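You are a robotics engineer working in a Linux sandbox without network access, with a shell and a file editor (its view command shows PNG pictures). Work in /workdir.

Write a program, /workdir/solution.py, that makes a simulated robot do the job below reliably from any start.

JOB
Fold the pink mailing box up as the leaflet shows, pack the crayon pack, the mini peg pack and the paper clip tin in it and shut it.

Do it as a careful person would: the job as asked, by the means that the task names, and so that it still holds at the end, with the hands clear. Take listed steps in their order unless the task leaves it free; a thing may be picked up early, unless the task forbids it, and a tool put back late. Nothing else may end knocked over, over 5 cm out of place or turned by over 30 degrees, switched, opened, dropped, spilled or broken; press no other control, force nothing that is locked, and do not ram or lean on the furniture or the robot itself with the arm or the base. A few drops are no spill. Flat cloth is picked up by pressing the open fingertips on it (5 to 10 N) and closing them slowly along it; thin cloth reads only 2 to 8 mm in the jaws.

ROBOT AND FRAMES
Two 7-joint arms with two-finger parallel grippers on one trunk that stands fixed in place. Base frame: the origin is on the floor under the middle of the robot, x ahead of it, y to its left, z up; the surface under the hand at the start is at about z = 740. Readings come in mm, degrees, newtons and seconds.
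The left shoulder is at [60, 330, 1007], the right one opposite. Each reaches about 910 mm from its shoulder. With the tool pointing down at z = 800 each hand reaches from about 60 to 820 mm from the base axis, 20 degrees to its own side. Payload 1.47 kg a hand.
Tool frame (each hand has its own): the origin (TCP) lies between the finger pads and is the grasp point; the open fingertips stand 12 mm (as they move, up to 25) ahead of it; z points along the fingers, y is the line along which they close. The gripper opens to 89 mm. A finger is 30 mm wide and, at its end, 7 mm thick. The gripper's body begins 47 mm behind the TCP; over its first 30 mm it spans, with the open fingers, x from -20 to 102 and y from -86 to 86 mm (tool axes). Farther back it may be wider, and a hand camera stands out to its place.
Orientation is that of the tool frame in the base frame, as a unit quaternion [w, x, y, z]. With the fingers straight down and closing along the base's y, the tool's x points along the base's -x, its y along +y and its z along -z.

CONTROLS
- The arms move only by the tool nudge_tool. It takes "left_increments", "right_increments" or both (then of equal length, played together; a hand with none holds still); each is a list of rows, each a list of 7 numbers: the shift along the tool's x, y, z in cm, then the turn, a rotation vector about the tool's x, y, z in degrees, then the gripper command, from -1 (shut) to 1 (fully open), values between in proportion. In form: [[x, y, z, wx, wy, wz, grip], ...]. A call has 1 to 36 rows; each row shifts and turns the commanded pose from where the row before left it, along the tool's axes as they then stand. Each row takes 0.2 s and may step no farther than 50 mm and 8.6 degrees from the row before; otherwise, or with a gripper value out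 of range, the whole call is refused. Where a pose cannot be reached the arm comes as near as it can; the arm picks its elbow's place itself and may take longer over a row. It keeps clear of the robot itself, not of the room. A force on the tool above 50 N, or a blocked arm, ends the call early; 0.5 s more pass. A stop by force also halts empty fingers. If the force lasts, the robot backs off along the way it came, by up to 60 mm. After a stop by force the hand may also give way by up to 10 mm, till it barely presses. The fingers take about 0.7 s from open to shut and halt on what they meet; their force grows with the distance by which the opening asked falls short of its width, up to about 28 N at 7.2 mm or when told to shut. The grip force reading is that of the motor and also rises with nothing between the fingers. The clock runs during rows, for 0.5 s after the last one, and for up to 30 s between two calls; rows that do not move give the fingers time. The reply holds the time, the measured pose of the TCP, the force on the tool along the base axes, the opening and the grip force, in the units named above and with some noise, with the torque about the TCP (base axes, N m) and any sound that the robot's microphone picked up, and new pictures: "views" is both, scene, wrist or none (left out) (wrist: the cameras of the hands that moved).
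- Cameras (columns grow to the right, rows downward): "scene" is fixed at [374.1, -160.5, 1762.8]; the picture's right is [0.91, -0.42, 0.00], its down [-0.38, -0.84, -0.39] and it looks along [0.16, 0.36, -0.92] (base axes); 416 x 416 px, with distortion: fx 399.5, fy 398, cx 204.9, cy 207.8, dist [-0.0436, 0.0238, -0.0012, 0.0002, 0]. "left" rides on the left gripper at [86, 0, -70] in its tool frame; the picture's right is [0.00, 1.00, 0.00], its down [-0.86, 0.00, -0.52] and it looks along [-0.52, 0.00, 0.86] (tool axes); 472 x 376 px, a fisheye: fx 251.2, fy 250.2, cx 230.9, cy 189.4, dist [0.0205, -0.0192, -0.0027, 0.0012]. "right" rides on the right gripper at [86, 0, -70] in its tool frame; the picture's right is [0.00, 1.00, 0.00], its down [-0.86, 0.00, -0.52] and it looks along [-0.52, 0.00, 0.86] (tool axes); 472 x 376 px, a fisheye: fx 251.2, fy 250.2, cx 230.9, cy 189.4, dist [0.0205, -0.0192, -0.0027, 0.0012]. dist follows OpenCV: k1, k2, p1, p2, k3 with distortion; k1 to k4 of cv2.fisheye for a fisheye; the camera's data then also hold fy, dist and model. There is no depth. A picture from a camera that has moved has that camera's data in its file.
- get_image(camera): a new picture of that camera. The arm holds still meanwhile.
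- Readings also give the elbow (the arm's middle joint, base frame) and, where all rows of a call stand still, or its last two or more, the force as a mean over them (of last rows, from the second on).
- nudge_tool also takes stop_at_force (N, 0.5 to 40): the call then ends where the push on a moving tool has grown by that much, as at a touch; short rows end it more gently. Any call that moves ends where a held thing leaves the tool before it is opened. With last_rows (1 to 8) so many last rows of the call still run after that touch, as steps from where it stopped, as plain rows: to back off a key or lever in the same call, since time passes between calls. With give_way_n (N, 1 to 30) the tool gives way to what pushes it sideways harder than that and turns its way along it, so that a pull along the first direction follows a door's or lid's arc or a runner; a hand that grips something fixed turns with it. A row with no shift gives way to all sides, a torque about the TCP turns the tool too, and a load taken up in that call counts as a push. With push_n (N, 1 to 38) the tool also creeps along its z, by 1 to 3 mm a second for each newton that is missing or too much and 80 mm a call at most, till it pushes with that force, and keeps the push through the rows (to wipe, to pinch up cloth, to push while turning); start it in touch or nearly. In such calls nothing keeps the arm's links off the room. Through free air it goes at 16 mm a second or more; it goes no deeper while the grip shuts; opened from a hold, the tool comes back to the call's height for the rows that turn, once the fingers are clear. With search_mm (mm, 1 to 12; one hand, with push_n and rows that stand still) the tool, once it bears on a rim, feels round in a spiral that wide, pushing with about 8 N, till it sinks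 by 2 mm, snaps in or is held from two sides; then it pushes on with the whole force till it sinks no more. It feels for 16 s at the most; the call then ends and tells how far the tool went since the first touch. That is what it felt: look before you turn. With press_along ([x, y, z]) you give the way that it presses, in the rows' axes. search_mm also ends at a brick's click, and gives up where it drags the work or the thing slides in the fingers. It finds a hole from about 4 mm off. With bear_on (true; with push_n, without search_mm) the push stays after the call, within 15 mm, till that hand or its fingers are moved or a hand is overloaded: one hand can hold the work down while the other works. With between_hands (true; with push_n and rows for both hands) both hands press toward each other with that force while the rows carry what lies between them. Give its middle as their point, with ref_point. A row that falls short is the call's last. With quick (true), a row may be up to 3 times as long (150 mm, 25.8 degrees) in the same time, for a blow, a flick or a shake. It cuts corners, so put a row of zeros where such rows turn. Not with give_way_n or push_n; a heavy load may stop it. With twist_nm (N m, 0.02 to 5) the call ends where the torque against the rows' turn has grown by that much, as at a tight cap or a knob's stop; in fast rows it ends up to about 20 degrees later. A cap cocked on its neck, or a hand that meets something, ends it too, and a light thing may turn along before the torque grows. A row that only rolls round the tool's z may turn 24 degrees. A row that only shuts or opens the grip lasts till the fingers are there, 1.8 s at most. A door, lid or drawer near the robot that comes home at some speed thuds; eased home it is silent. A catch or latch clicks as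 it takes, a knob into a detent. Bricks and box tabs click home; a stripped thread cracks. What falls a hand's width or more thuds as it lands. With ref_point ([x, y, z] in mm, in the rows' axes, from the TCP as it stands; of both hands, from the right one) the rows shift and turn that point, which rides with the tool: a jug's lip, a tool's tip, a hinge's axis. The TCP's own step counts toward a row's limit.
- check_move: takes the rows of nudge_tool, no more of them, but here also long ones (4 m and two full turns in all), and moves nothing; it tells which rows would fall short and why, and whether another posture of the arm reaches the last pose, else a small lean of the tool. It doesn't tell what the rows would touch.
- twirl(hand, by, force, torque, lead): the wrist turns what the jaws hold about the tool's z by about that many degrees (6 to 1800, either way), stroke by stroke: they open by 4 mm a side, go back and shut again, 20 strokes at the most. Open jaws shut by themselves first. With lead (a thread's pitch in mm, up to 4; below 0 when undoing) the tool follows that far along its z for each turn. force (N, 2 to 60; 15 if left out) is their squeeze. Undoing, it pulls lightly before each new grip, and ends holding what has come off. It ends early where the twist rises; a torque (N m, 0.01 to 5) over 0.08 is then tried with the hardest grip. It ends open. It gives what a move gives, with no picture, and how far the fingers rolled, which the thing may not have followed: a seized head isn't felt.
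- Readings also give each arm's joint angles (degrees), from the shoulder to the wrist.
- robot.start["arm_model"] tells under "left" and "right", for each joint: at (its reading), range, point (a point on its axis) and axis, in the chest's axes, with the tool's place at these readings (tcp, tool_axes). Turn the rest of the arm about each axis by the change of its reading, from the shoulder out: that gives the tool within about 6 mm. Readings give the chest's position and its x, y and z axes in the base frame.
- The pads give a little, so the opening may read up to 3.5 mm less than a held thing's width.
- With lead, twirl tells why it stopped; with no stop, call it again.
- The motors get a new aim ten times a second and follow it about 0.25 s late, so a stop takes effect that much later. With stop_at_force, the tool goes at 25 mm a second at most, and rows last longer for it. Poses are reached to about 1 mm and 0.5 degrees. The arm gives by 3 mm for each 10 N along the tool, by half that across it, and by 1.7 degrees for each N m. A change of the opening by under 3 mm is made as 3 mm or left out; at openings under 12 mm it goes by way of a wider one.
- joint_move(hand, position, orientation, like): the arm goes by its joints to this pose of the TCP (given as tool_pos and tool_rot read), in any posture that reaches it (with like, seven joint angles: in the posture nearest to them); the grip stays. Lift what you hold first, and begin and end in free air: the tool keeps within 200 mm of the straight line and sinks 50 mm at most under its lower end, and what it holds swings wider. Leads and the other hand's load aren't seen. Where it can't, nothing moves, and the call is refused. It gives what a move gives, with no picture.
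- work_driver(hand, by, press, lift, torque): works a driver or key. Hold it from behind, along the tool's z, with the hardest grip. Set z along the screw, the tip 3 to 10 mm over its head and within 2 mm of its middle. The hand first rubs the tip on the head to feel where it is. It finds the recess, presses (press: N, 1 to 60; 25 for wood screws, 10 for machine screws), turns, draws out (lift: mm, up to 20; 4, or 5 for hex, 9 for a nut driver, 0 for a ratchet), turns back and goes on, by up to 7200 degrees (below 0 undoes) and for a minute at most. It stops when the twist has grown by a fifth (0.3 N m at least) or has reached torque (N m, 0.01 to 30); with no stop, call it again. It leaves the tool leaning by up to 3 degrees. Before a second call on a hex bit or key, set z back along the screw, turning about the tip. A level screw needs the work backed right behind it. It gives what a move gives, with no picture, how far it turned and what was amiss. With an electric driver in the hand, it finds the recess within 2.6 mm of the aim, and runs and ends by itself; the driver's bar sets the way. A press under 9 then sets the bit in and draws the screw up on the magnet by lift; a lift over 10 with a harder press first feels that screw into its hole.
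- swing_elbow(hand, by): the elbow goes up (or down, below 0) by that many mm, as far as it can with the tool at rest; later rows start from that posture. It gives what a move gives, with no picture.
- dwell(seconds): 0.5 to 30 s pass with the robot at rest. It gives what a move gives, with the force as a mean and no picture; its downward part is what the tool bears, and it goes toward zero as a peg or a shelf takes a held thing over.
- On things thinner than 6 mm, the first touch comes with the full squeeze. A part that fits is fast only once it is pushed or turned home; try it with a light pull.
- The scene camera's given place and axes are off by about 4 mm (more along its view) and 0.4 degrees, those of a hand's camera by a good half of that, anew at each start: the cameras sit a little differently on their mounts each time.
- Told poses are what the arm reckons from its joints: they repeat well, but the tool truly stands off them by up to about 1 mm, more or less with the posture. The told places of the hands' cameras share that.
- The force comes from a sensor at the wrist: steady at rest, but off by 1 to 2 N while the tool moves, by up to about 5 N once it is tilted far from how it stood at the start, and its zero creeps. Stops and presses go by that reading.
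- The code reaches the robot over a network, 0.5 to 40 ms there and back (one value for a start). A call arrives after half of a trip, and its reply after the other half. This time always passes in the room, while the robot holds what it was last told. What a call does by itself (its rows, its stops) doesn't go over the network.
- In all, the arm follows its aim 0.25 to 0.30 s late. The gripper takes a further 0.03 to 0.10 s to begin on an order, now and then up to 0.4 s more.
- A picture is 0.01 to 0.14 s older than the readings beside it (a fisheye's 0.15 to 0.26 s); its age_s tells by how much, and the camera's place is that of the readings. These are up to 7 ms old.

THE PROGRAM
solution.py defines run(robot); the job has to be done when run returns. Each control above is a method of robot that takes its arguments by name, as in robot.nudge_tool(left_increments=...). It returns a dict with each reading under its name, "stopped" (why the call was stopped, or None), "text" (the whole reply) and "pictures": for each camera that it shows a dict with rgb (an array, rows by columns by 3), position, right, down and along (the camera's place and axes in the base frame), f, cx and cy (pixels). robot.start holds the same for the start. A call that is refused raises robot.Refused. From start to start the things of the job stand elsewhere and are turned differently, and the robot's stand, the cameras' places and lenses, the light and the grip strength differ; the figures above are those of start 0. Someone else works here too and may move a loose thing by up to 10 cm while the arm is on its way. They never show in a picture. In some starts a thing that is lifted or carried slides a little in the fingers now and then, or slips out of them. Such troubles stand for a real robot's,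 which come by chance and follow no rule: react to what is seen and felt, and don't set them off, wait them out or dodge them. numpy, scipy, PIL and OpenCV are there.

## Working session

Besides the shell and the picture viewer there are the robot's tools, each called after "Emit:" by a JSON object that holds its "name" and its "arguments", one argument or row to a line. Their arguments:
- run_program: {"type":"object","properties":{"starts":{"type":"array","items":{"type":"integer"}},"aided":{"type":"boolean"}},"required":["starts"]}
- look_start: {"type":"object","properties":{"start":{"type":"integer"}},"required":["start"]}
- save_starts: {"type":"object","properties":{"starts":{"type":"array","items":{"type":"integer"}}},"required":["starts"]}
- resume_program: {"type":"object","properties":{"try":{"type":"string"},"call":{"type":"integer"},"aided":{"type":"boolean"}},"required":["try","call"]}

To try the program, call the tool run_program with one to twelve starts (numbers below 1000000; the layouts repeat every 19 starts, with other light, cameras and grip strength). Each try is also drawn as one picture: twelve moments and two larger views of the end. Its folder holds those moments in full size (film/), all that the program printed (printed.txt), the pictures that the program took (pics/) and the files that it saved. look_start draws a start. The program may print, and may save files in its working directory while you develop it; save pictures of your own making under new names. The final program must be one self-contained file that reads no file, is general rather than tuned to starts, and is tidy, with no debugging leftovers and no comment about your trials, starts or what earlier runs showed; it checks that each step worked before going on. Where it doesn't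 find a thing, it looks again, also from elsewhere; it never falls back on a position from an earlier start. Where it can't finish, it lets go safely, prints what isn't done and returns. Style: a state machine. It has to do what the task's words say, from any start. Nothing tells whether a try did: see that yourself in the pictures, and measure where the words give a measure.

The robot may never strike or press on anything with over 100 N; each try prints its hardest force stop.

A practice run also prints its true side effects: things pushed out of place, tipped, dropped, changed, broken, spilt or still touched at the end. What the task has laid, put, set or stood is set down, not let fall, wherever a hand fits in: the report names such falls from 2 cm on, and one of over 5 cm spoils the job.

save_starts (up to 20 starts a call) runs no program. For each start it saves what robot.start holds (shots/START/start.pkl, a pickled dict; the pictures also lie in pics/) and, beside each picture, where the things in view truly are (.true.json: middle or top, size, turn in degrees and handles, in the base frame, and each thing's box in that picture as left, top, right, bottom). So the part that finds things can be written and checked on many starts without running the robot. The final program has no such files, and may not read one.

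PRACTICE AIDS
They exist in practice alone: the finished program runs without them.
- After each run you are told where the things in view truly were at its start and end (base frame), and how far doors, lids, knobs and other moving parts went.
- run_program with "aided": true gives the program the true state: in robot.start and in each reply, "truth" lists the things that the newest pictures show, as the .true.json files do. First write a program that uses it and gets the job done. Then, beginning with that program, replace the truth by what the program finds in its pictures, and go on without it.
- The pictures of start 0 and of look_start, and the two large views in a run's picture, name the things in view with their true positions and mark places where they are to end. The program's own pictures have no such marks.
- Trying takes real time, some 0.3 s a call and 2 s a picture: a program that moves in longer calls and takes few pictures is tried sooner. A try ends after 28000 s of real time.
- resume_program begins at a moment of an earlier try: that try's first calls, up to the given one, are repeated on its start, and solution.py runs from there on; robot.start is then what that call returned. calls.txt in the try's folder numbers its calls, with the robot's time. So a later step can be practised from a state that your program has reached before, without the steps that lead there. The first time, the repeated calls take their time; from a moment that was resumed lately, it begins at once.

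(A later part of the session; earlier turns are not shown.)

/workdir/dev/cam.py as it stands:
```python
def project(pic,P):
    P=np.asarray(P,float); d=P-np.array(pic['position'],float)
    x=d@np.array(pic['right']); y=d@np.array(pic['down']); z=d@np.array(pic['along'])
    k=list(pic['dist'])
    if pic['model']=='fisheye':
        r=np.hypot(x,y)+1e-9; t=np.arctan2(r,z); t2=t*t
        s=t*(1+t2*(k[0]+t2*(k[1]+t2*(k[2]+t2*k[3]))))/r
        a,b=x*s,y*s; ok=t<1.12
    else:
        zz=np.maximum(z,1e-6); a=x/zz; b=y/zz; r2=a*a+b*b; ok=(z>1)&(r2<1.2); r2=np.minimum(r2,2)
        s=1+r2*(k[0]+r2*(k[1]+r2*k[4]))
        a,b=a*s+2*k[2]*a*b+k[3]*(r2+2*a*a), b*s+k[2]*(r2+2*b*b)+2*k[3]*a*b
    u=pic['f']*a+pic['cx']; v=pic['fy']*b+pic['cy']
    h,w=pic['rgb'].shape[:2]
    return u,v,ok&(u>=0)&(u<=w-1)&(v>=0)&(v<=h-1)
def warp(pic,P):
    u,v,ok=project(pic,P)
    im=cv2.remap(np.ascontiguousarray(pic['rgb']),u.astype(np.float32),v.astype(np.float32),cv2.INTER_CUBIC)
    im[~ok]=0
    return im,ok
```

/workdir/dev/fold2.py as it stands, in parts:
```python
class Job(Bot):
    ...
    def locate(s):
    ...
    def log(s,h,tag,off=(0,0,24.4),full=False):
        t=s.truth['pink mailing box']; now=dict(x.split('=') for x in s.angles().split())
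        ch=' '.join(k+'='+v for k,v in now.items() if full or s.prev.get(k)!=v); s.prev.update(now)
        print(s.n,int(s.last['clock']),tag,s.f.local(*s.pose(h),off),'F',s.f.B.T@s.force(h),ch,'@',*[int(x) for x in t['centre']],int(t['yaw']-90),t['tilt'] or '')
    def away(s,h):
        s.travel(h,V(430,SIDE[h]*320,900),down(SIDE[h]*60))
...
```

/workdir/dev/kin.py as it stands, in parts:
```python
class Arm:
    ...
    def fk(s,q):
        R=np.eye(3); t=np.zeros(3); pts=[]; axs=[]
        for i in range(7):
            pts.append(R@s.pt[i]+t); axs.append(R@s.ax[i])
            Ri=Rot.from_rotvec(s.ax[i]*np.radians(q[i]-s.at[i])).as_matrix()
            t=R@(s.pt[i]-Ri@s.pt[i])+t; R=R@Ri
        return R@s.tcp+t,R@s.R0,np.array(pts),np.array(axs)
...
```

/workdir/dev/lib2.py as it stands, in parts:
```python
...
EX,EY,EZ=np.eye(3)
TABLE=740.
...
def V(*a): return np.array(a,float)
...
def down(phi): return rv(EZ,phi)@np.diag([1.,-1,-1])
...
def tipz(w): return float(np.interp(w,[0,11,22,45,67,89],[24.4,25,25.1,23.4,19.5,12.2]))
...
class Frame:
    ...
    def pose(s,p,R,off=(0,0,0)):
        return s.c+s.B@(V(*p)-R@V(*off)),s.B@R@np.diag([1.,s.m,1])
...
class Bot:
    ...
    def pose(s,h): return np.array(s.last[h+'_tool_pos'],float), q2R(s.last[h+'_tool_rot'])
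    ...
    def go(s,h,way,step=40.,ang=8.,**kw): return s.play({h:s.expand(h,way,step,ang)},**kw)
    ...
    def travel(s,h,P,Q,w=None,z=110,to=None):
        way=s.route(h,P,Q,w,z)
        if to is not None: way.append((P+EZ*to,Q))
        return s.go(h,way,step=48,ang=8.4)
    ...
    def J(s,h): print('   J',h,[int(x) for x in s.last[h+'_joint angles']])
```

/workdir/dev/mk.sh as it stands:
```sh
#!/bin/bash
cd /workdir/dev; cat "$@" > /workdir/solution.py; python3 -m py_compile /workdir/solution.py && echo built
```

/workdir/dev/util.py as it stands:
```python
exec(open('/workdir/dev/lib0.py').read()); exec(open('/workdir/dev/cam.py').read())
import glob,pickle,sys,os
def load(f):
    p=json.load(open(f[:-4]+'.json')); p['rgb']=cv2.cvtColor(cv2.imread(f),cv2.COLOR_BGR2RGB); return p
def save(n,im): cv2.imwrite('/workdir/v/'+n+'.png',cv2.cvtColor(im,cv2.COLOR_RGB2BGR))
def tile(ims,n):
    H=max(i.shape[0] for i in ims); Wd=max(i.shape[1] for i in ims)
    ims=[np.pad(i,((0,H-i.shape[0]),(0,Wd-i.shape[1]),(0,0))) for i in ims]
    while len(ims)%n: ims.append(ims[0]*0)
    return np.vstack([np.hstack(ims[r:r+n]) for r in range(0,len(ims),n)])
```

Emit:
{"name": "resume_program", "arguments": {
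  "try": "033_start11",
  "call": 128,
  "aided": true
}}

```text
start 11: the program ran to its end; ended at 421 s after 40 calls; force stops 0; side effects: none; picture: runs/034_start11/film.png
truly, at the start (base frame, mm): pink mailing box middle [465.0, -10.0, 741.0], turned 88.0 degrees; crayon pack middle [601.0, -243.0, 748.0], turned 169.0 degrees; pink mailing box inside top [463.0, -10.0, 743.0], turned 88.0 degrees; mini peg pack middle [699.0, 345.0, 748.0], turned 152.0 degrees; paper clip tin middle [719.0, -213.0, 748.0], turned 115.0 degrees; pink mailing box right side middle [469.0, 103.0, 741.0], turned to -0.0 degrees (shut 90.0, open 0.0); pink mailing box right back ear middle [377.0, 106.0, 741.0], turned to 0.0 degrees (shut 90.0, open 0.0); pink mailing box left side middle [461.0, -123.0, 741.0], turned to -0.0 degrees (shut 90.0, open 0.0); pink mailing box right front ear middle [561.0, 100.0, 741.0], turned to -0.0 degrees (shut 90.0, open 0.0); pink mailing box left back ear middle [368.0, -119.0, 741.0], turned to 0.0 degrees (shut 90.0, open 0.0); pink mailing box back wall middle [372.0, -6.0, 741.0], turned to -0.0 degrees (shut 90.0, open 0.0); pink mailing box right lid wing middle [284.0, 98.0, 741.0], turned to 0.0 degrees (shut 90.0, open 0.0); pink mailing box left front ear middle [553.0, -126.0, 741.0], turned to -0.0 degrees (shut 90.0, open 0.0); pink mailing box front wall middle [558.0, -13.0, 741.0], turned to -0.0 degrees (shut 90.0, open 0.0); pink mailing box left lid wing middle [277.0, -105.0, 741.0], turned to 0.0 degrees (shut 90.0, open 0.0); pink mailing box wall top middle [588.0, -14.0, 741.0], turned to -0.0 degrees (shut 90.0, open 0.0)
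truly, at the end (base frame, mm): pink mailing box middle [476.0, -42.0, 741.0], turned 1.0 degrees; crayon pack middle [601.0, -243.0, 748.0], turned 169.0 degrees; pink mailing box inside top [476.0, -40.0, 743.0], turned 1.0 degrees; mini peg pack middle [699.0, 345.0, 748.0], turned 152.0 degrees; paper clip tin middle [719.0, -213.0, 748.0], turned 115.0 degrees; pink mailing box wall top middle [477.0, -105.0, 795.0], turned to 79.8 degrees (shut 90.0, open 0.0); pink mailing box front wall middle [477.0, -108.0, 768.0], turned to 89.6 degrees (shut 90.0, open 0.0); pink mailing box inner wall middle [477.0, -101.0, 770.0], turned to 99.3 degrees (shut 90.0, open 0.0); pink mailing box lid flap middle [477.0, -97.0, 766.0], turned to 84.5 degrees (shut 90.0, open 0.0); pink mailing box right front ear middle [535.0, -104.0, 768.0], turned to 89.6 degrees (shut 90.0, open 0.0); pink mailing box lid middle [476.0, -35.0, 791.0], turned to 95.3 degrees (shut 90.0, open 0.0); pink mailing box left side middle [390.0, -43.0, 768.0], turned to 89.8 degrees (shut 90.0, open 0.0); pink mailing box left lid wing middle [394.0, -38.0, 771.0], turned to 88.1 degrees (shut 90.0, open 0.0); pink mailing box back wall middle [475.0, 26.0, 768.0], turned to 87.8 degrees (shut 90.0, open 0.0); pink mailing box left back ear middle [418.0, 21.0, 768.0], turned to 89.5 degrees (shut 90.0, open 0.0); pink mailing box right side middle [563.0, -40.0, 768.0], turned to 89.8 degrees (shut 90.0, open 0.0)
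truly, parts that move: pink mailing box right side turns from 90 (shut) to 0 (open) degrees: -0 at the start, -0 to 89.8 on the way, 89.8 at the end; pink mailing box right back ear turns from 90 (shut) to 0 (open) degrees: 0 at the start, 0 to 90 on the way, 89.5 at the end; pink mailing box left side turns from 90 (shut) to 0 (open) degrees: -0 at the start, -0 to 89.8 on the way, 89.8 at the end; pink mailing box right front ear turns from 90 (shut) to 0 (open) degrees: -0 at the start, -0 to 90.8 on the way, 89.6 at the end; pink mailing box left back ear turns from 90 (shut) to 0 (open) degrees: 0 at the start, 0 to 90 on the way, 89.5 at the end; pink mailing box back wall turns from 90 (shut) to 0 (open) degrees: -0 at the start, -0.2 to 90.5 on the way, 87.8 at the end; pink mailing box right lid wing turns from 90 (shut) to 0 (open) degrees: 0 at the start, 0 to 147.1 on the way, 88.1 at the end; pink mailing box left front ear turns from 90 (shut) to 0 (open) degrees: -0 at the start, -0 to -0 on the way, -0 at the end
9
8 343 lift [-222.7    0.2  111.2] F [-2.5 -0.9  0.2] L=13 LF=52 RFE=91 @ 475 -36 743 -89 2
9 345 lift [-148.3    0.1  174.9] F [-1.6  0.   0.8] LF=45 RFE=90 @ 475 -36 742 -89 1
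10 347 lift [-58.2  -0.  194. ] F [-1.1 -0.3  1.2] BW=81 L=10 LF=40 RBE=89 @ 475 -36 742 -89 1
12 352 open [-175.6    0.2  158.1] F [-0.3 -0.5  0.3] LF=49 RBE=87 @ 476 -36 741 -89 
13 353 open [-165.5   -0.1  207.2] F [-0.1 -0.2  0.4]  @ 476 -36 742 -89 
   J left [17, 9, -15, 136, 59, 51, -43]
15 358 back [-139.1   -0.5  137.6] F [ 0.7  0.2 -0.3] BW=64 L=4 LF=50 RBE=88 @ 476 -36 742 -89 1
16 360 back [-73.3  -0.4 152.6] F [0.4 1.  0.1] BW=85 LBE=89 L=7 @ 476 -36 743 -89 1
17 361 lid [-50.1   0.3 133.2] F [-0.2  0.4  1.4] BW=90 LBE=90 L=15 @ 476 -36 742 -89 
18 363 lid [-59.7  -0.1  79.8] F [0.  0.3 2.3] L=33 RBE=90 @ 476 -36 741 -89 
19 364 lid [-49.8  -0.3  69.5] F [0.  0.5 2. ] L=45 @ 476 -36 741 -89 
20 365 lid [-44.3   0.1  57.5] F [1.1 0.4 2.4] LLW=87 L=58 RLW=87 @ 476 -36 741 -89 
21 369 free [-44.8  -0.   56.9] F [1.1 0.7 1.4] L=56 @ 476 -39 741 -89 
   J right [118, -28, -96, 130, -36, 53, 134]
22 370 lid [-39.6  -0.1  54.4] F [0.8 0.4 2.6] L=58 @ 476 -45 741 -89 
24 374 tuck [77.7 -0.3 71.1] F [1.6 0.8 0.8] L=59 LF=78 @ 476 -45 741 -89 
25 375 tuck [68.2 -0.5 62.4] F [2.3 0.3 1. ] L=60 LF=92 @ 476 -45 741 -89 
26 376 tuck [56.6 -0.5 58.9] F [2.7 0.7 0.1] BW=89 LF=107 @ 476 -44 741 -89 
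27 377 down [-39.4   0.1  52. ] F [-1.1 -1.9  5.6] BW=90 L=61 LF=108 @ 476 -44 741 -89 
[ 0.3 -2.7 -0.8]
28 378 down [-39.7   0.2  48.9] F [-0.4 -0.8  5.3] BW=88 L=66 @ 476 -44 741 -89 
[ 0.1 -2.5 -0.8]
29 379 down [-39.2   0.5  43.9] F [-0.5 -0.5  5.1] LBE=89 L=73 LF=106 RBE=89 @ 477 -44 741 -89 
[ 0.2 -2.5 -0.6]
30 381 Fout [-39.5   0.5  43.6] F [0.8 1.3 3.3] BW=87 L=74 LF=96 @ 477 -44 741 -89 
31 382 down [-38.5   0.5  38.6] F [1.7 1.2 4. ] BW=86 LLW=88 L=80 LF=94 RLW=88 @ 477 -44 741 -89 
32 383 down [-38.    0.4  34.5] F [2.2 1.7 3.4] BW=87 L=85 LF=93 @ 477 -44 741 -89 
33 385 home [-37.3  -0.1  24. ] F [ 1.7 -0.3  6. ] BW=88 LBE=90 L=95 LF=84 RBE=90 @ 477 -44 741 -89 
34 391 home [-37.4   0.   24. ] F [ 1.7 -0.2  6. ]  @ 477 -44 741 -89 
35 393 up [-41.9   0.   31.9] F [ 1.2  0.5 -0.3]  @ 476 -42 741 -89 
36 395 up [-62.2   0.4 101.5] F [ 1.1  0.5 -0.1]  @ 476 -42 741 -89 
38 400 away [281.1 -48.8 135.6] F [-0.2  0.2  0.5] RS=90 @ 476 -42 741 -89 
40 420 end [281.3 -49.1 135.7] F [ 0.2 -0.   0.6] BW=88 FW=90 IW=99 LBE=90 LLW=88 L=95 LF=84 RFE=90 RLW=88 RS=90 WT=80 @ 476 -42 741 -89
```

```bash
cd /workdir; ls dev/old runs; for r in 002 003 004 005; do echo == $r; head -c 1500 runs/${r}_*/printed.txt; done; grep -l -i "slide\|drag" runs/*/solution.py | head -5
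```

```text
dev/old:
e1.py
e2.py
e3.py
e4.py
e5.py
e6.py
fold1.py
t1.py
t2.py

runs:
002_start1
003_start11
004_start11
005_start11
006_start11
007_start11
008_start11
009_start11
010_start11
011_start11
012_start11
013_start11
014_start11
015_start11
016_start11
017_start11
018_start11
019_start11
020_start11
021_start11
022_start11
023_start11
024_start11
025_start11
026_start11
027_start11
028_start11
029_start11
030_start11
031_start11
032_start11
033_start11
034_start11
== 002
/workdir/runs/002_start1 ['.link', 'solution.py', 'printed.txt', 'pics']
[{'name': 'pink mailing box', 'centre': [503.0, 45.0, 741.0], 'size': [173.0, 133.0, 3.0], 'yaw': 84.0, 'tilt': 0, 'foot_top_z': [740.0, 743.0]}, {'name': 'crayon pack', 'centre': [651.0, -227.0, 748.0], 'size': [92.0, 44.0, 16.0], 'yaw': 111.0, 'tilt': 0, 'foot_top_z': [740.0, 756.0]}, {'name': 'pink mailing box inside', 'top': [501.0, 45.0, 743.0], 'size': [146.0, 96.0], 'yaw': 84.0}, {'name': 'mini peg pack', 'centre': [633.0, 335.0, 748.0], 'size': [62.0, 40.0, 16.0], 'yaw': -12.0, 'tilt': 0, 'foot_top_z': [740.0, 756.0]}, {'name': 'paper clip tin', 'centre': [834.0, -315.0, 748.0], 'size': [48.0, 48.0, 16.0], 'yaw': -79.0, 'tilt': 0, 'foot_top_z': [740.0, 756.0]}, {'name': 'pink mailing box right front ear', 'centre': [607.0, 147.0, 741.0], 'handles': [[629.0, 141.0, 741.0]], 'moves': 'turns', 'axis': [-0.11, -0.99, 0.0], 'pivot': [578.0, 151.0, 741.0], 'now': -0.0, 'shut_open': [90.0, 0.0]}, {'name': 'pink mailing box right side', 'centre': [515.0, 157.0, 741.0], 'moves': 'turns', 'axis': [0.99, -0.11, 0.0], 'pivot': [512.0, 131.0, 741.0], 'now': -0.0, 'shut_open': [90.0, 0.0]}, {'name': 'box leaflet', 'centre': [817.0, 74.0, 873.0], 'size': [420.0, 193.0, 265.0], 'yaw': -82.0, 'tilt': 0, 'foot_top_z': [740.0, 1005.0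]}, {'name': 'pink mailing box front wall', 'centre': [596.0, 35.0, 741.0], 'moves': 'turns', 'axis': [-0.11, -0.99, 0.0], 'pivot': [569.0, 38.0, 741.0], 'now': -0.0, 'shut_open': [90.0== 003
True
left [50.7, -9.3, -21.6, 117.1, -3.5, 71.6, -149.5] [74.9, 341.9, 1303.9]
right [79.9, -31.9, -47.9, 124.5, -23.5, 79.1, -138.7] [77.1, -460.1, 1273.9]
left [32.1, -24.7, -23.7, 133.3, -10.2, 69.7, -106.2] [3.9, 389.9, 1292.9]
right [55.0, 52.0, -48.1, 69.0, 44.5, 87.6, -152.5] [237.0, -146.0, 1159.9]
right [71.9, 33.5, -57.7, 103.7, 38.2, 75.0, -159.8] [160.1, -168.1, 1236.0]
right [112.1, -2.7, -75.8, 134.1, 12.3, 55.3, -131.5] [107.0, -311.9, 1300.1]
right [100.4, 26.2, -60.4, 113.7, 39.2, 67.1, -139.0] [77.1, -172.0, 1259.1]
right [69.9, 47.7, -50.0, 78.4, 46.1, 82.8, -145.0] [179.9, -119.1, 1179.0]
right [93.2, 40.6, -72.2, 133.6, 56.2, 48.1, -108.8] [99.1, -125.1, 1219.1]
STOP right stopped in row 8 (right hand): the force on the tool changed by as much as was asked; the commanded pose now lies on the row's line, as far along as the tool got
touch right t 18.7 p [ 459.5 -180.4  764.4] F [ 0.  -0.2  0.5] T [0.0, -0.01, 0.0] w 0.0 gf 17.0
clock: 18.7
left_tool_pos: [419.8, 299.8, 1000.1]
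left_tool_rot: [0.0, -0.498, 0.867, -0.001]
left_contact_force: [-0.2, -0.2, 0.1]
left_torque: [0.03, -0.02, 0.01]
left_width: 0.0
left_gripper_force:
still right t 19.7 p [ 459.4 -180.2  764.4] F [-0.1 -0.2  0.3] T [0.02, -0.02, 0.0] w 0.0 gf 17.6
still right t 20.6 p [ 459.4 -180.2  764.4] F [-0.1 -0.2  0.3] T [0.01, -0.01, 0.0] w 0.0 gf 17.9
1mm right t 21.8 p [ 459.4 -180.2  764.3] F [-1.  -0.2  2.9] T [0.01, 0.02, 0.01] w 0.0 gf 17.4
1mm right t 23.0 p [ 459.4 -180.2  764.3] F [== 004
   J left [40.5, -9.2, -24.9, 126.1, 24.0, 58.6, -88.5] [73.9, 346.9, 1303.9]
   J right [51.7, -13.3, -32.3, 124.8, -7.5, 66.7, 25.3] [67.1, -366.0, 1302.0]
3  l p [ 0.5 67.  31.2] F [ 0.5 -0.9  0.2] w 0.0 |  [465.0, -10.0, 741.0] 88.0 0
4  l p [ 0.7 66.9 30.8] F [-3.4  0.9 10. ] w 0.0 |  [465.0, -10.0, 741.0] 88.0 0
   J left [44.6, 21.3, -16.0, 128.9, 59.7, 32.5, -114.0] [179.0, 232.0, 1262.1]
6 table r p [  -0.7 -155.8   24.1] F [-0.   0.1  0.2] w 0.0 |  [465.0, -10.0, 741.0] 88.0 0
   J right [51.4, 17.0, -27.7, 136.6, 16.3, 29.3, 12.4] [160.1, -243.9, 1274.0]
7  r p [   0.6 -157.5   24.3] F [0.1 0.1 0.1] w 0.0 |  [465.0, -10.0, 741.0] 88.0 0
8 edge r p [   0.2 -144.8   24.4] F [ 0.1 -0.1  0.1] w 0.0 |  [465.0, -7.0, 742.0] 88.0 0
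edge -137.7828602035054
9 al 0 r p [   0.1 -144.9   24.5] F [ 0.1 -0.1  0.1] w 0.0 |  [465.0, -7.0, 742.0] 88.0 0
10 al 2 r p [   0.  -144.7   26.8] F [-0.   0.1  0. ] w 0.0 |  [465.0, -7.0, 742.0] 88.0 0
12 al 5 r p [  -0.1 -144.4   29.3] F [0.1 0.  0. ] w 0.0 |  [465.0, -7.0, 742.0] 88.0 0
13 al 10 r p [  -0.4 -143.4   33.6] F [ 0.1 -0.1 -0.1] w 0.0 |  [465.0, -7.0, 742.0] 88.0 0
14 al 15 r p [   0.7 -142.5   38.6] F [ 0.  -0.2 -0.1] w 0.0 |  [465.0, -7.0, 742.0] 88.0 0
16 al 20 r p [  -0.6 -140.5   43. ] F [-0.   0.1 -0.3] w 0.0 |  [465.0, -7.0, 741.0] 88.0 0
17 al 30 r p [   0.3 -137.    50.6] F [ 0.  -0.1 -0.2] w 0.0 |  [465.0, -7.0, 741.0] 88.0 0
18 al 40 r p [   0.2 -131.9   58. ] F [-0.1 -0.  -0.2] w 0.0 |  [465.0, -7.0, 741.0] 88.0 0
1== 005
3  l p [ 0.5 67.  31.2] F [ 0.5 -0.9  0.2] w 0.0 |  [465.0, -10.0, 741.0] 88.0 0
   OFF left 9.6 
4  l p [ 1.6 66.6 30.7] F [-7.2  2.6 20.5] w 0.0 |  [466.0, -10.0, 741.0] 88.0 0
6 table r p [  -1.  -152.3   24.3] F [ 0.  -0.3  0.5] w 0.0 |  [466.0, -10.0, 741.0] 88.0 0
7  r p [  -1.  -152.3   24.3] F [ 0.  -0.2  0.4] w 0.0 |  [466.0, -10.0, 741.0] 88.0 0
8 edge r p [  -0.4 -142.9   24.2] F [ 0.4 -1.5  0. ] w 0.0 |  [466.0, -7.0, 742.0] 88.0 0
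 16.6
9 al 3 r p [  -0.3 -140.3   27.7] F [ 0.1 -0.1 -0.1] w 0.0 |  [466.0, -6.0, 741.0] 88.0 0
10 al 6 r p [  -0.9 -135.5   29.8] F [ 0.  -0.1  0. ] w 0.0 |  [466.0, -6.0, 741.0] 88.0 0
11 al 10 r p [  -0.6 -127.7   33.8] F [-0.1 -0.2  0. ] w 0.0 |  [466.0, -6.0, 741.0] 88.0 0
12 al 15 r p [  -0.4 -119.3   37.8] F [ 0.  -0.1 -0.1] w 0.0 |  [466.0, -6.0, 741.0] 88.0 0
13 al 20 r p [  -0.7 -109.1   42.6] F [ 0.   0.  -0.1] w 0.0 |  [466.0, -6.0, 741.0] 88.0 0
14 al 30 r p [ -0.6 -88.8  50.9] F [ 0.1 -0.2  0.2] w 0.0 |  [466.0, -6.0, 741.0] 88.0 0
15 al 40 r p [ -0.9 -67.4  57.3] F [ 0.1 -0.2 -0.1] w 0.0 |  [466.0, -6.0, 741.0] 88.0 0
16 al 50 r p [ -0.4 -44.2  63.4] F [ 0.1 -0.1  0.1] w 0.0 |  [466.0, -6.0, 741.0] 88.0 0
17 al 60 r p [ -0.6 -39.6  66.1] F [ 0.6 -4.7 -3. ] w 0.0 |  [466.0, -6.0, 741.0] 88.0 0
18 released r p [ -0.2 -76.6  68.8] F [-0.   0.1  0.1] w 0.0 |  [466.0, -6.0, 741.0] 88.0 0
18 later r p [ -0.4 -76.2  68.7] F [-0.   0.2  0.1] w 0.0 |  [466.0, -6.0, 741.0] 88.0 0
runs/016_start11/solution.py
runs/017_start11/solution.py
runs/018_start11/solution.py
runs/019_start11/solution.py
runs/020_start11/solution.py
```

```bash
cd /workdir/dev; python3 - <<'E'
exec(open('util.py').read())
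for k in range(19):
    T={}
    for c in ('scene','left','right'):
        for t in json.load(open(f'/workdir/shots/{k}/pics/000_{c}.true.json'))['things']: T[t['name']]=t
    st=pickle.load(open(f'/workdir/shots/{k}/start.pkl','rb'))
    b=T['pink mailing box']
    print(k,b['centre'],round(b['yaw']-90),b['size'],[(n[:4],[int(x) for x in T[n]['centre'][:2]],int(T[n]['yaw']),T[n]['size']) if n in T else None for n in ('crayon pack','mini peg pack','paper clip tin')],[n for n in T if 'mailing' not in n and n not in ('crayon pack','mini peg pack','paper clip tin')])
    print('    ',np.round(st['left_tool_pos']),np.round(st['right_tool_pos']),np.round(st['pictures']['scene']['position']),np.round(st['chest position']))
E
```

```text
0 [472.0, 255.0, 741.0] -27 [173.0, 133.0, 3.0] [('cray', [613, -31], -136, [92.0, 44.0, 16.0]), ('mini', [613, 440], -38, [62.0, 40.0, 16.0]), ('pape', [534, -144], -92, [48.0, 48.0, 16.0])] []
     [ 441.  395. 1017.] [ 387.  -64. 1061.] [ 374. -160. 1763.] [  -0.    0. 1007.]
1 [503.0, 45.0, 741.0] -6 [173.0, 133.0, 3.0] [('cray', [651, -227], 111, [92.0, 44.0, 16.0]), ('mini', [633, 335], -12, [62.0, 40.0, 16.0]), ('pape', [834, -315], -79, [48.0, 48.0, 16.0])] ['box leaflet']
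     [604. 215. 979.] [ 407. -220. 1082.] [  42. -781. 1167.] [  -0.    0. 1007.]
2 [573.0, 132.0, 741.0] -83 [173.0, 133.0, 3.0] [('cray', [728, -230], -30, [92.0, 44.0, 16.0]), ('mini', [802, 112], 176, [62.0, 40.0, 16.0]), ('pape', [769, -43], 158, [48.0, 48.0, 16.0])] []
     [ 432.  165. 1008.] [ 444. -132.  982.] [  30. -831. 1520.] [  -0.    0. 1007.]
3 [575.0, -143.0, 741.0] 2 [173.0, 133.0, 3.0] [('cray', [505, -380], -167, [92.0, 44.0, 16.0]), ('mini', [512, 80], 168, [62.0, 40.0, 16.0]), ('pape', [637, -360], 62, [48.0, 48.0, 16.0])] []
     [ 388.   54. 1064.] [ 412. -366. 1028.] [ 359.  381. 1524.] [   0.    0. 1007.]
4 [529.0, 113.0, 741.0] -32 [173.0, 133.0, 3.0] [('cray', [619, -254], -44, [92.0, 44.0, 16.0]), ('mini', [781, 269], -28, [62.0, 40.0, 16.0]), ('pape', [505, -256], 33, [48.0, 48.0, 16.0])] []
     [ 436.  156. 1025.] [ 425. -185. 1076.] [  114. -1017.  1507.] [   0.    0. 1007.]
5 [603.0, 44.0, 741.0] -15 [173.0, 133.0, 3.0] [('cray', [783, -307], -25, [92.0, 44.0, 16.0]), ('mini', [622, 288], -5, [62.0, 40.0, 16.0]), ('pape', [566, -181], -94, [48.0, 48.0, 16.0])] []
     [ 432.  166. 1076.] [ 432. -164. 1024.] [ 276. -868. 1790.] [   0.   -0. 1007.]
6 [471.0, 188.0, 741.0] 47 [173.0, 133.0, 3.0] [('cray', [665, -104], 10, [92.0, 44.0, 16.0]), ('mini', [512, 443], 64, [62.0, 40.0, 16.0]), ('pape', [594, -291], -118, [48.0, 48.0, 16.0])] []
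     [ 484.  371. 1030.] [ 386.  -68. 1076.] [ 350. -461. 1631.] [   0.    0. 1007.]
7 [611.0, 41.0, 741.0] 11 [173.0, 133.0, 3.0] [('cray', [851, -145], -114, [92.0, 44.0, 16.0]), ('mini', [691, 369], -127, [62.0, 40.0, 16.0]), ('pape', [720, -217], -105, [48.0, 48.0, 16.0])] []
     [478. 238. 984.] [ 440. -145. 1020.] [ 313. -510. 1498.] [  -0.    0. 1007.]
8 [583.0, -61.0, 741.0] 24 [173.0, 133.0, 3.0] [('cray', [815, -297], 144, [92.0, 44.0, 16.0]), ('mini', [651, 208], -75, [62.0, 40.0, 16.0]), ('pape', [710, -253], 119, [48.0, 48.0, 16.0])] []
     [ 445.  126. 1051.] [ 313. -641. 1016.] [ 227. -721. 1685.] [   0.   -0. 1007.]
9 [535.0, 209.0, 741.0] -7 [173.0, 133.0, 3.0] [('cray', [569, -238], 150, [92.0, 44.0, 16.0]), ('mini', [721, 411], 163, [62.0, 40.0, 16.0]), ('pape', [684, -57], -110, [48.0, 48.0, 16.0])] []
     [559. 345. 993.] [ 453.  -96. 1013.] [ 322. -538. 1497.] [  -0.   -0. 1007.]
10 [453.0, -26.0, 741.0] -238 [173.0, 133.0, 3.0] [('cray', [502, -369], 1, [92.0, 44.0, 16.0]), ('mini', [571, 352], 95, [62.0, 40.0, 16.0]), ('pape', [641, -339], 34, [48.0, 48.0, 16.0])] []
     [ 450.  109. 1032.] [ 486. -320. 1025.] [  310. -1343.  1926.] [  -0.   -0. 1007.]
11 [465.0, -10.0, 741.0] -2 [173.0, 133.0, 3.0] [('cray', [601, -243], 169, [92.0, 44.0, 16.0]), ('mini', [699, 345], 152, [62.0, 40.0, 16.0]), ('pape', [719, -213], 115, [48.0, 48.0, 16.0])] []
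     [ 444.  130. 1023.] [ 417. -202. 1032.] [ 236.  564. 1618.] [   0.    0. 1007.]
12 [487.0, 77.0, 741.0] -67 [173.0, 133.0, 3.0] [('cray', [574, -441], 130, [92.0, 44.0, 16.0]), ('mini', [645, 289], -145, [62.0, 40.0, 16.0]), ('pape', [749, -334], -139, [48.0, 48.0, 16.0])] []
     [ 426.  182. 1080.] [ 413. -210. 1030.] [ 167. -783. 1442.] [   0.    0. 1007.]
13 [467.0, -1.0, 741.0] 17 [173.0, 133.0, 3.0] [('cray', [670, -227], -103, [92.0, 44.0, 16.0]), ('mini', [730, 276], -81, [62.0, 40.0, 16.0]), ('pape', [743, -54], 173, [48.0, 48.0, 16.0])] []
     [472. 222. 992.] [ 577. -242.  980.] [ 120.  312. 2016.] [  -0.   -0. 1007.]
14 [634.0, 71.0, 741.0] 12 [173.0, 133.0, 3.0] [('cray', [671, -168], 38, [92.0, 44.0, 16.0]), ('mini', [587, 368], 28, [62.0, 40.0, 16.0]), ('pape', [610, -335], 115, [48.0, 48.0, 16.0])] []
     [ 416.  202. 1082.] [ 484. -221.  975.] [ 474. -732. 1396.] [  -0.    0. 1007.]
15 [594.0, 40.0, 741.0] -6 [173.0, 133.0, 3.0] [('cray', [647, -191], 109, [92.0, 44.0, 16.0]), ('mini', [557, 456], -173, [62.0, 40.0, 16.0]), ('pape', [742, -158], -10, [48.0, 48.0, 16.0])] []
     [ 409.  217. 1053.] [ 432. -167. 1058.] [ 385. -620. 1334.] [  -0.   -0. 1007.]
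16 [497.0, 69.0, 741.0] -53 [173.0, 133.0, 3.0] [('cray', [590, -201], 91, [92.0, 44.0, 16.0]), ('mini', [682, 274], -118, [62.0, 40.0, 16.0]), ('pape', [675, -126], -38, [48.0, 48.0, 16.0])] []
     [480. 236. 990.] [ 433. -163. 1043.] [ 302. -618. 1435.] [  -0.    0. 1007.]
17 [595.0, 8.0, 741.0] -86 [173.0, 133.0, 3.0] [('cray', [551, -288], -48, [92.0, 44.0, 16.0]), ('mini', [603, 374], -173, [62.0, 40.0, 16.0]), ('pape', [866, -221], 48, [48.0, 48.0, 16.0])] []
     [ 422.  191. 1013.] [ 407. -220. 1074.] [ 328.   30. 1767.] [  -0.   -0. 1007.]
18 [606.0, 52.0, 741.0] -78 [173.0, 133.0, 3.0] [('cray', [566, -215], -56, [92.0, 44.0, 16.0]), ('mini', [466, 426], -162, [62.0, 40.0, 16.0]), ('pape', [442, -239], -152, [48.0, 48.0, 16.0])] []
     [ 423.  188. 1042.] [ 439. -148. 1023.] [ 111. -837. 1654.] [  -0.   -0. 1007.]
```

```bash
cd /workdir/dev; cat > e16.py <<'E'
def run(robot):
    s=Job(robot); F,K=s.F,s.K
    s.away('left'); s.away('right'); s.locate(); f=s.f
    h=F; R=down(0); w=80; p=(-50,0,3); off=(0,0,tipz(w))
    P,Q=f.pose(p,R,off); s.travel(h,P,Q,w,to=6); s.J(h)
    s.go(h,[(P-8*EZ,Q)],step=3,stop_at_force=3); s.log(h,'touch',off)
    s.go(h,[(None,None)]*4,push_n=8); s.log(h,'press',off)
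    c0=f.c+f.B@V(-50,0,0); c0[2]=TABLE
    def path(c0,c1,t0,t1,n):
        z=s.cmd[h][0][2]
        return [(V(*(c0+(c1-c0)*t)[:2],z),down(t0+(t1-t0)*t)) for t in np.arange(1,n+1)/n]
    c1=c0+V(0,60,0)
    s.go(h,path(c0,c1,f.theta,f.theta,8)[:4],push_n=8); s.locate(); s.log(h,'slide',off)
    s.go(h,path(c0,c1,f.theta,f.theta,8)[4:],push_n=8); s.locate(); s.log(h,'slide',off)
    s.go(h,path(c1,c1,f.theta,-45,10),push_n=8); s.locate(); s.log(h,'turn',off); print(s.last[h+'_torque'])
    c2=V(440,60,TABLE)
    s.go(h,path(c1,c2,-45,-90,10),push_n=12); s.locate(); s.log(h,'turn',off); print(s.last[h+'_torque'])
    s.go(h,[(s.cmd[h][0]+EZ*60,None)]); s.locate(); s.log(h,'up',off); s.J(h)
E
./mk.sh lib2.py clear.py fold2.py e16.py
```

```text
built
```

Emit:
{"name": "run_program", "arguments": {
  "starts": [11],
  "aided": true
}}

```text
start 11: the program ran to its end; ended at 29 s after 12 calls; force stops 0; side effects: none; picture: runs/035_start11/film.png
truly, at the start (base frame, mm): pink mailing box middle [465.0, -10.0, 741.0], turned 88.0 degrees; crayon pack middle [601.0, -243.0, 748.0], turned 169.0 degrees; pink mailing box inside top [463.0, -10.0, 743.0], turned 88.0 degrees; mini peg pack middle [699.0, 345.0, 748.0], turned 152.0 degrees; paper clip tin middle [719.0, -213.0, 748.0], turned 115.0 degrees; pink mailing box right side middle [469.0, 103.0, 741.0], turned to -0.0 degrees (shut 90.0, open 0.0); pink mailing box right back ear middle [377.0, 106.0, 741.0], turned to 0.0 degrees (shut 90.0, open 0.0); pink mailing box left side middle [461.0, -123.0, 741.0], turned to -0.0 degrees (shut 90.0, open 0.0); pink mailing box right front ear middle [561.0, 100.0, 741.0], turned to -0.0 degrees (shut 90.0, open 0.0); pink mailing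 box left back ear middle [368.0, -119.0, 741.0], turned to 0.0 degrees (shut 90.0, open 0.0); pink mailing box back wall middle [372.0, -6.0, 741.0], turned to -0.0 degrees (shut 90.0, open 0.0); pink mailing box right lid wing middle [284.0, 98.0, 741.0], turned to 0.0 degrees (shut 90.0, open 0.0); pink mailing box left front ear middle [553.0, -126.0, 741.0], turned to -0.0 degrees (shut 90.0, open 0.0); pink mailing box front wall middle [558.0, -13.0, 741.0], turned to -0.0 degrees (shut 90.0, open 0.0); pink mailing box left lid wing middle [277.0, -105.0, 741.0], turned to 0.0 degrees (shut 90.0, open 0.0); pink mailing box wall top middle [588.0, -14.0, 741.0], turned to -0.0 degrees (shut 90.0, open 0.0)
truly, at the end (base frame, mm): pink mailing box middle [469.0, 32.0, 742.0], turned 84.0 degrees; crayon pack middle [601.0, -243.0, 748.0], turned 169.0 degrees; pink mailing box inside top [468.0, 32.0, 743.0], turned 84.0 degrees; mini peg pack middle [699.0, 345.0, 748.0], turned 152.0 degrees; paper clip tin middle [719.0, -213.0, 748.0], turned 115.0 degrees; pink mailing box back wall middle [376.0, 42.0, 741.0], turned to -0.0 degrees (shut 90.0, open 0.0); pink mailing box right side middle [482.0, 144.0, 742.0], turned to 0.2 degrees (shut 90.0, open 0.0); pink mailing box right back ear middle [390.0, 154.0, 742.0], turned to 0.2 degrees (shut 90.0, open 0.0); pink mailing box front wall middle [562.0, 22.0, 742.0], turned to -0.0 degrees (shut 90.0, open 0.0); pink mailing box left side middle [457.0, -81.0, 742.0], turned to 0.2 degrees (shut 90.0, open 0.0); pink mailing box left back ear middle [365.0, -70.0, 742.0], turned to 0.2 degrees (shut 90.0, open 0.0); pink mailing box lid middle [289.0, 52.0, 742.0], turned to 0.0 degrees (shut 90.0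, open 0.0); pink mailing box right front ear middle [574.0, 134.0, 742.0], turned to 0.0 degrees (shut 90.0, open 0.0); pink mailing box wall top middle [592.0, 18.0, 741.0], turned to 0.0 degrees (shut 90.0, open 0.0); pink mailing box right lid wing middle [297.0, 153.0, 742.0], turned to 0.1 degrees (shut 90.0, open 0.0); pink mailing box left front ear middle [549.0, -91.0, 742.0], turned to -0.0 degrees (shut 90.0, open 0.0)
truly, parts that move: pink mailing box right side turns from 90 (shut) to 0 (open) degrees: -0 at the start, -0 to 0.2 on the way, 0.2 at the end; pink mailing box right back ear turns from 90 (shut) to 0 (open) degrees: 0 at the start, 0 to 0.2 on the way, 0.2 at the end; pink mailing box left side turns from 90 (shut) to 0 (open) degrees: -0 at the start, -0 to 0.2 on the way, 0.2 at the end; pink mailing box right front ear turns from 90 (shut) to 0 (open) degrees: -0 at the start, -0 to -0 on the way, 0 at the end; pink mailing box left back ear turns from 90 (shut) to 0 (open) degrees: 0 at the start, 0 to 0.2 on the way, 0.2 at the end; pink mailing box back wall turns from 90 (shut) to 0 (open) degrees: -0 at the start, -0 to -0 on the way, -0 at the end; pink mailing box right lid wing turns from 90 (shut) to 0 (open) degrees: 0 at the start, 0 to 0.1 on the way, 0.1 at the end; pink mailing box left front ear turns from 90 (shut) to 0 (open) degrees: -0 at the start, -0 to -0 on the way, -0 at the end
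   J right [48, 21, -6, 126, 4, 32, 41]
4 17 touch [-50.2   0.7   3.5] F [ 0.  -0.3  0.6]  @ 465 -10 741 -2 
5 19 press [-49.9   1.4   2.5] F [-2.  -0.9  8.3]  @ 465 -10 741 -2 
7 21 slide [-50.4  11.2   2.5] F [ 0.5 -2.9  6.8]  @ 466 7 741 -2 
8 22 slide [-51.3  22.9   2.5] F [ 1.3 -3.1  7.6]  @ 465 27 741 -2 
9 25 turn [-51.5  27.6   2.4] F [-0.3  1.6  8.4]  @ 463 26 741 -4 
[0.06, -0.12, 0.19]
10 27 turn [-33.5  21.5   1.7] F [-2.7 -3.4 11.9]  @ 469 32 741 -6 
[0.01, 0.34, 0.29]
12 29 up [-33.4  21.6  61.2] F [ 0.1 -0.1 -0.1]  @ 469 32 742 -6 
   J right [67, 27, -23, 109, 14, 47, 125]
```

View /workdir/v/all_a.png

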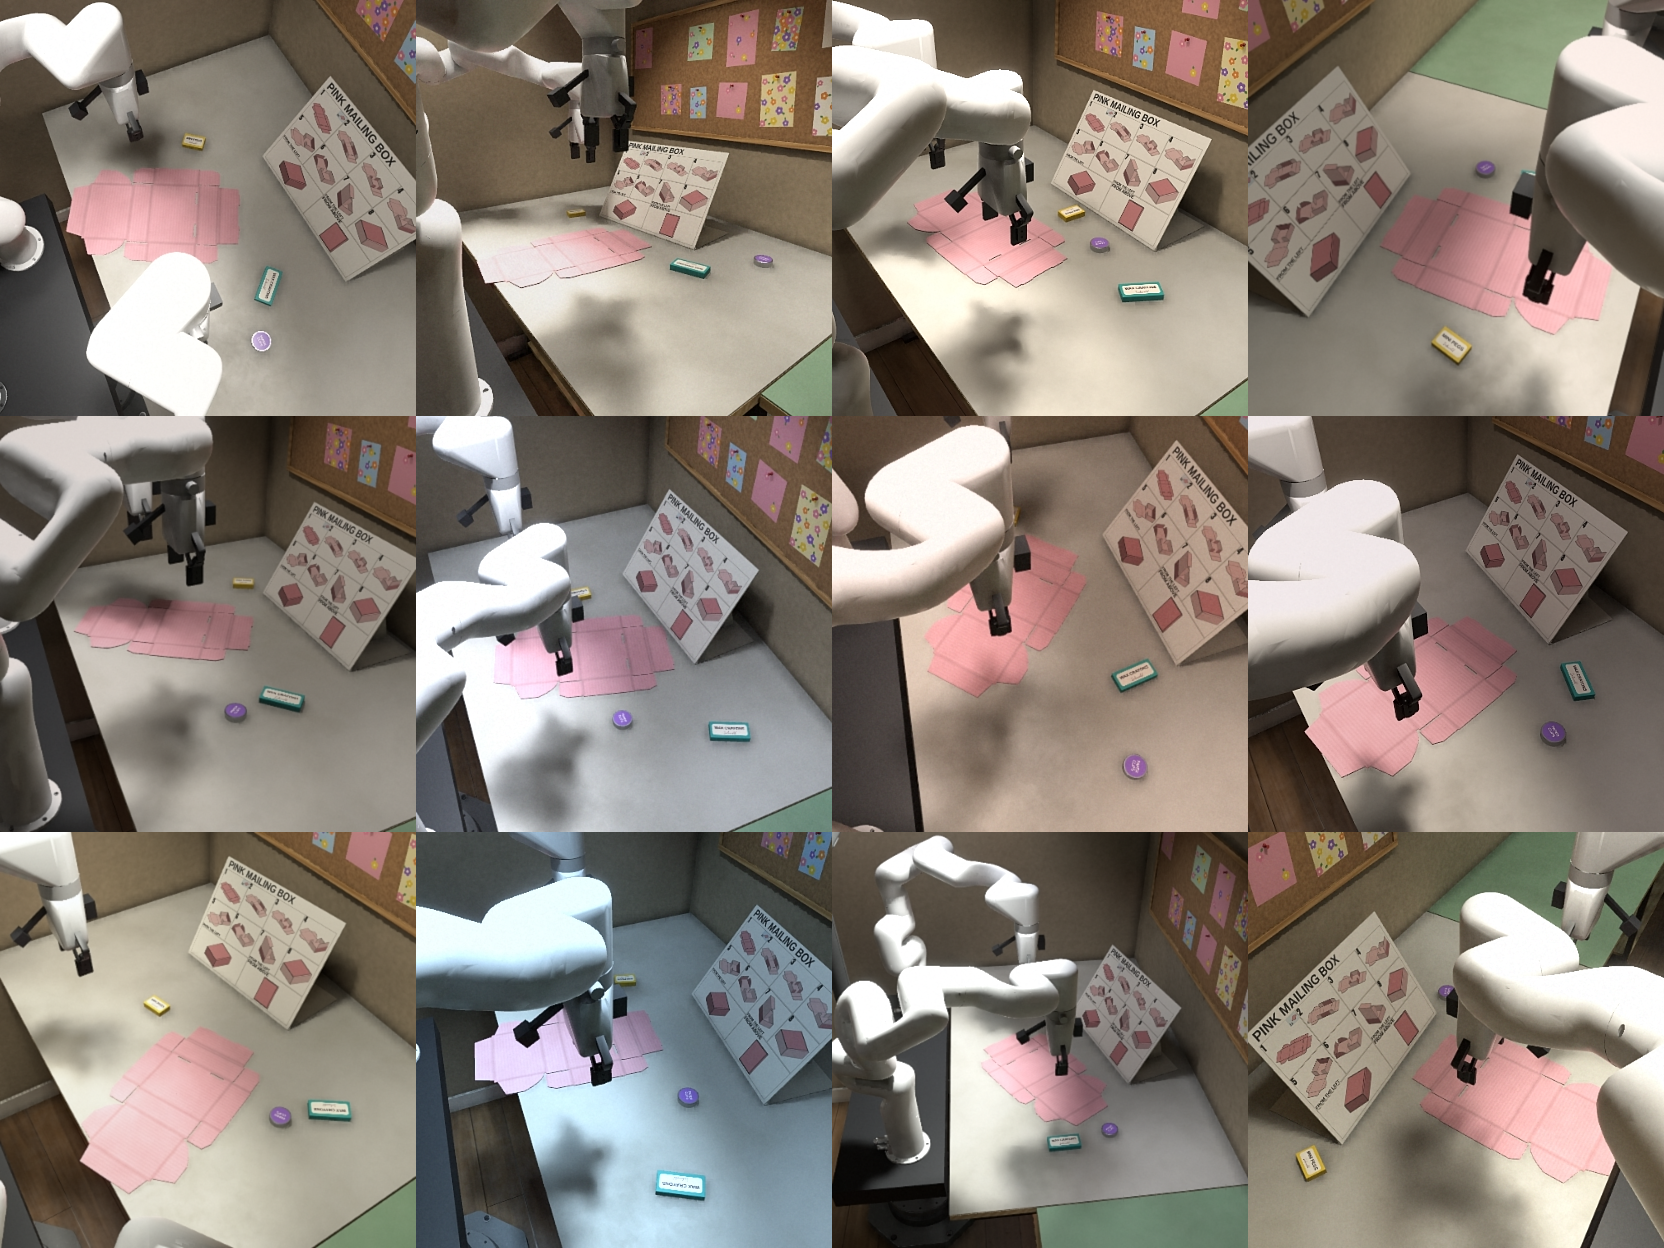

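View /workdir/v/all_b.png

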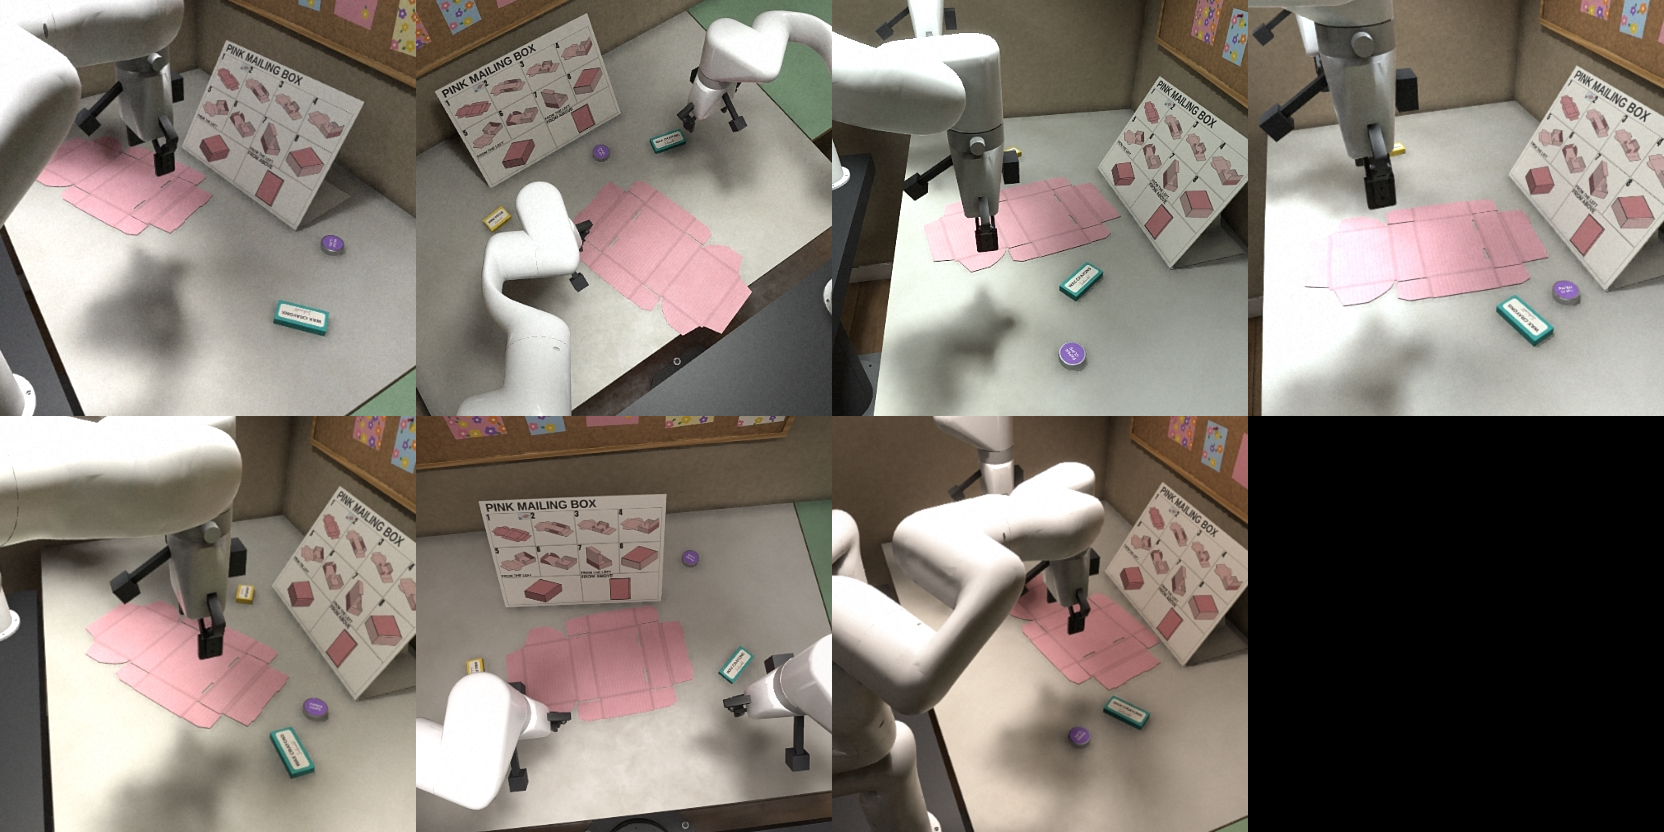

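```bash
cd /workdir/dev; python3 - <<'E'
exec(open('util.py').read()); exec(open('kin.py').read())
st=pickle.load(open('/workdir/shots/11/start.pkl','rb'))
print(st.keys()); print(st['pictures']['left'].keys())
for h in ('left','right'):
    m=st['arm_model'][h]
    for k in m: print(h,k,np.round(np.array(m[k],float),2).tolist())
    A=Arm(st,h)
    print(A.fk(st[h+'_joint angles'])[0], st[h+'_tool_pos'])
A=Arm(st,'right')
p,R,pts,ax=A.fk([48,21,-6,126,4,32,41]); print(np.round(p),np.round(R,2),np.round(pts))
E
```

```text
dict_keys(['stopped', 'text', 'clock', 'left_tool_pos', 'left_tool_rot', 'left_contact_force', 'left_torque', 'left_width', 'left_gripper_force', 'left_joint angles', 'left_elbow', 'right_tool_pos', 'right_tool_rot', 'right_contact_force', 'right_torque', 'right_width', 'right_gripper_force', 'right_joint angles', 'right_elbow', 'chest position', 'chest axes', 'pictures', 'arm_model'])
dict_keys(['position', 'right', 'down', 'along', 'f', 'cx', 'cy', 'fy', 'dist', 'model', 'age_s', 'rgb'])
left at [50.69, -9.28, -21.57, 117.07, -3.53, 71.64, -149.5]
left range [[-175.0, 175.0], [-116.0, 118.0], [-175.0, 175.0], [-3.0, 181.0], [-175.0, 175.0], [-95.0, 178.0], [-175.0, 175.0]]
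left point [[60.0, 330.0, 0.0], [60.0, 330.0, 0.0], [30.1, 366.6, 289.2], [75.5, 341.5, 297.0], [379.0, 168.3, 262.3], [379.0, 168.3, 262.3], [444.4, 129.7, 165.3]]
left axis [[0.0, 0.0, -1.0], [0.77, 0.63, 0.0], [0.1, -0.12, -0.99], [0.49, 0.87, -0.06], [-0.82, 0.48, 0.32], [0.51, 0.86, -0.0], [0.0, 0.0, 1.0]]
left slides [0.0, 0.0, 0.0, 0.0, 0.0, 0.0, 0.0]
left tcp [444.3, 129.6, 15.5]
left tool_axes [[-1.0, -0.0, 0.0], [-0.0, 1.0, -0.0], [-0.0, -0.0, -1.0]]
[ 444.4  129.8 1022.7] [444.2, 129.8, 1022.6]
right at [79.88, -31.88, -47.91, 124.46, -23.51, 79.11, -138.67]
right range [[-175.0, 175.0], [-116.0, 118.0], [-175.0, 175.0], [-3.0, 181.0], [-175.0, 175.0], [-95.0, 178.0], [-175.0, 175.0]]
right point [[60.0, -330.0, 0.0], [60.0, -330.0, 0.0], [32.8, -482.3, 248.8], [76.4, -459.8, 267.4], [359.4, -251.9, 272.6], [359.4, -251.9, 272.6], [416.5, -201.7, 175.6]]
right axis [[0.0, 0.0, 1.0], [-0.98, 0.18, 0.0], [-0.09, -0.52, 0.85], [-0.55, 0.74, 0.39], [0.74, 0.65, -0.19], [-0.66, 0.75, 0.0], [0.0, 0.0, -1.0]]
right slides [0.0, 0.0, 0.0, 0.0, 0.0, 0.0, 0.0]
right tcp [416.5, -201.6, 25.9]
right tool_axes [[-1.0, -0.0, -0.0], [-0.0, 1.0, 0.0], [0.0, 0.0, -1.0]]
[ 416.4 -201.2 1032.9] [416.7, -201.6, 1032.5]
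[422.  -5. 772.] [[ 1. -0.  0.]
 [-0. -1.  0.]
 [ 0. -0. -1.]] [[  60. -330. 1007.]
 [  60. -330. 1007.]
 [ 130. -252. 1281.]
 [ 167. -219. 1262.]
 [ 359.  -56. 1018.]
 [ 359.  -56. 1018.]
 [ 420.   -7.  922.]]
```

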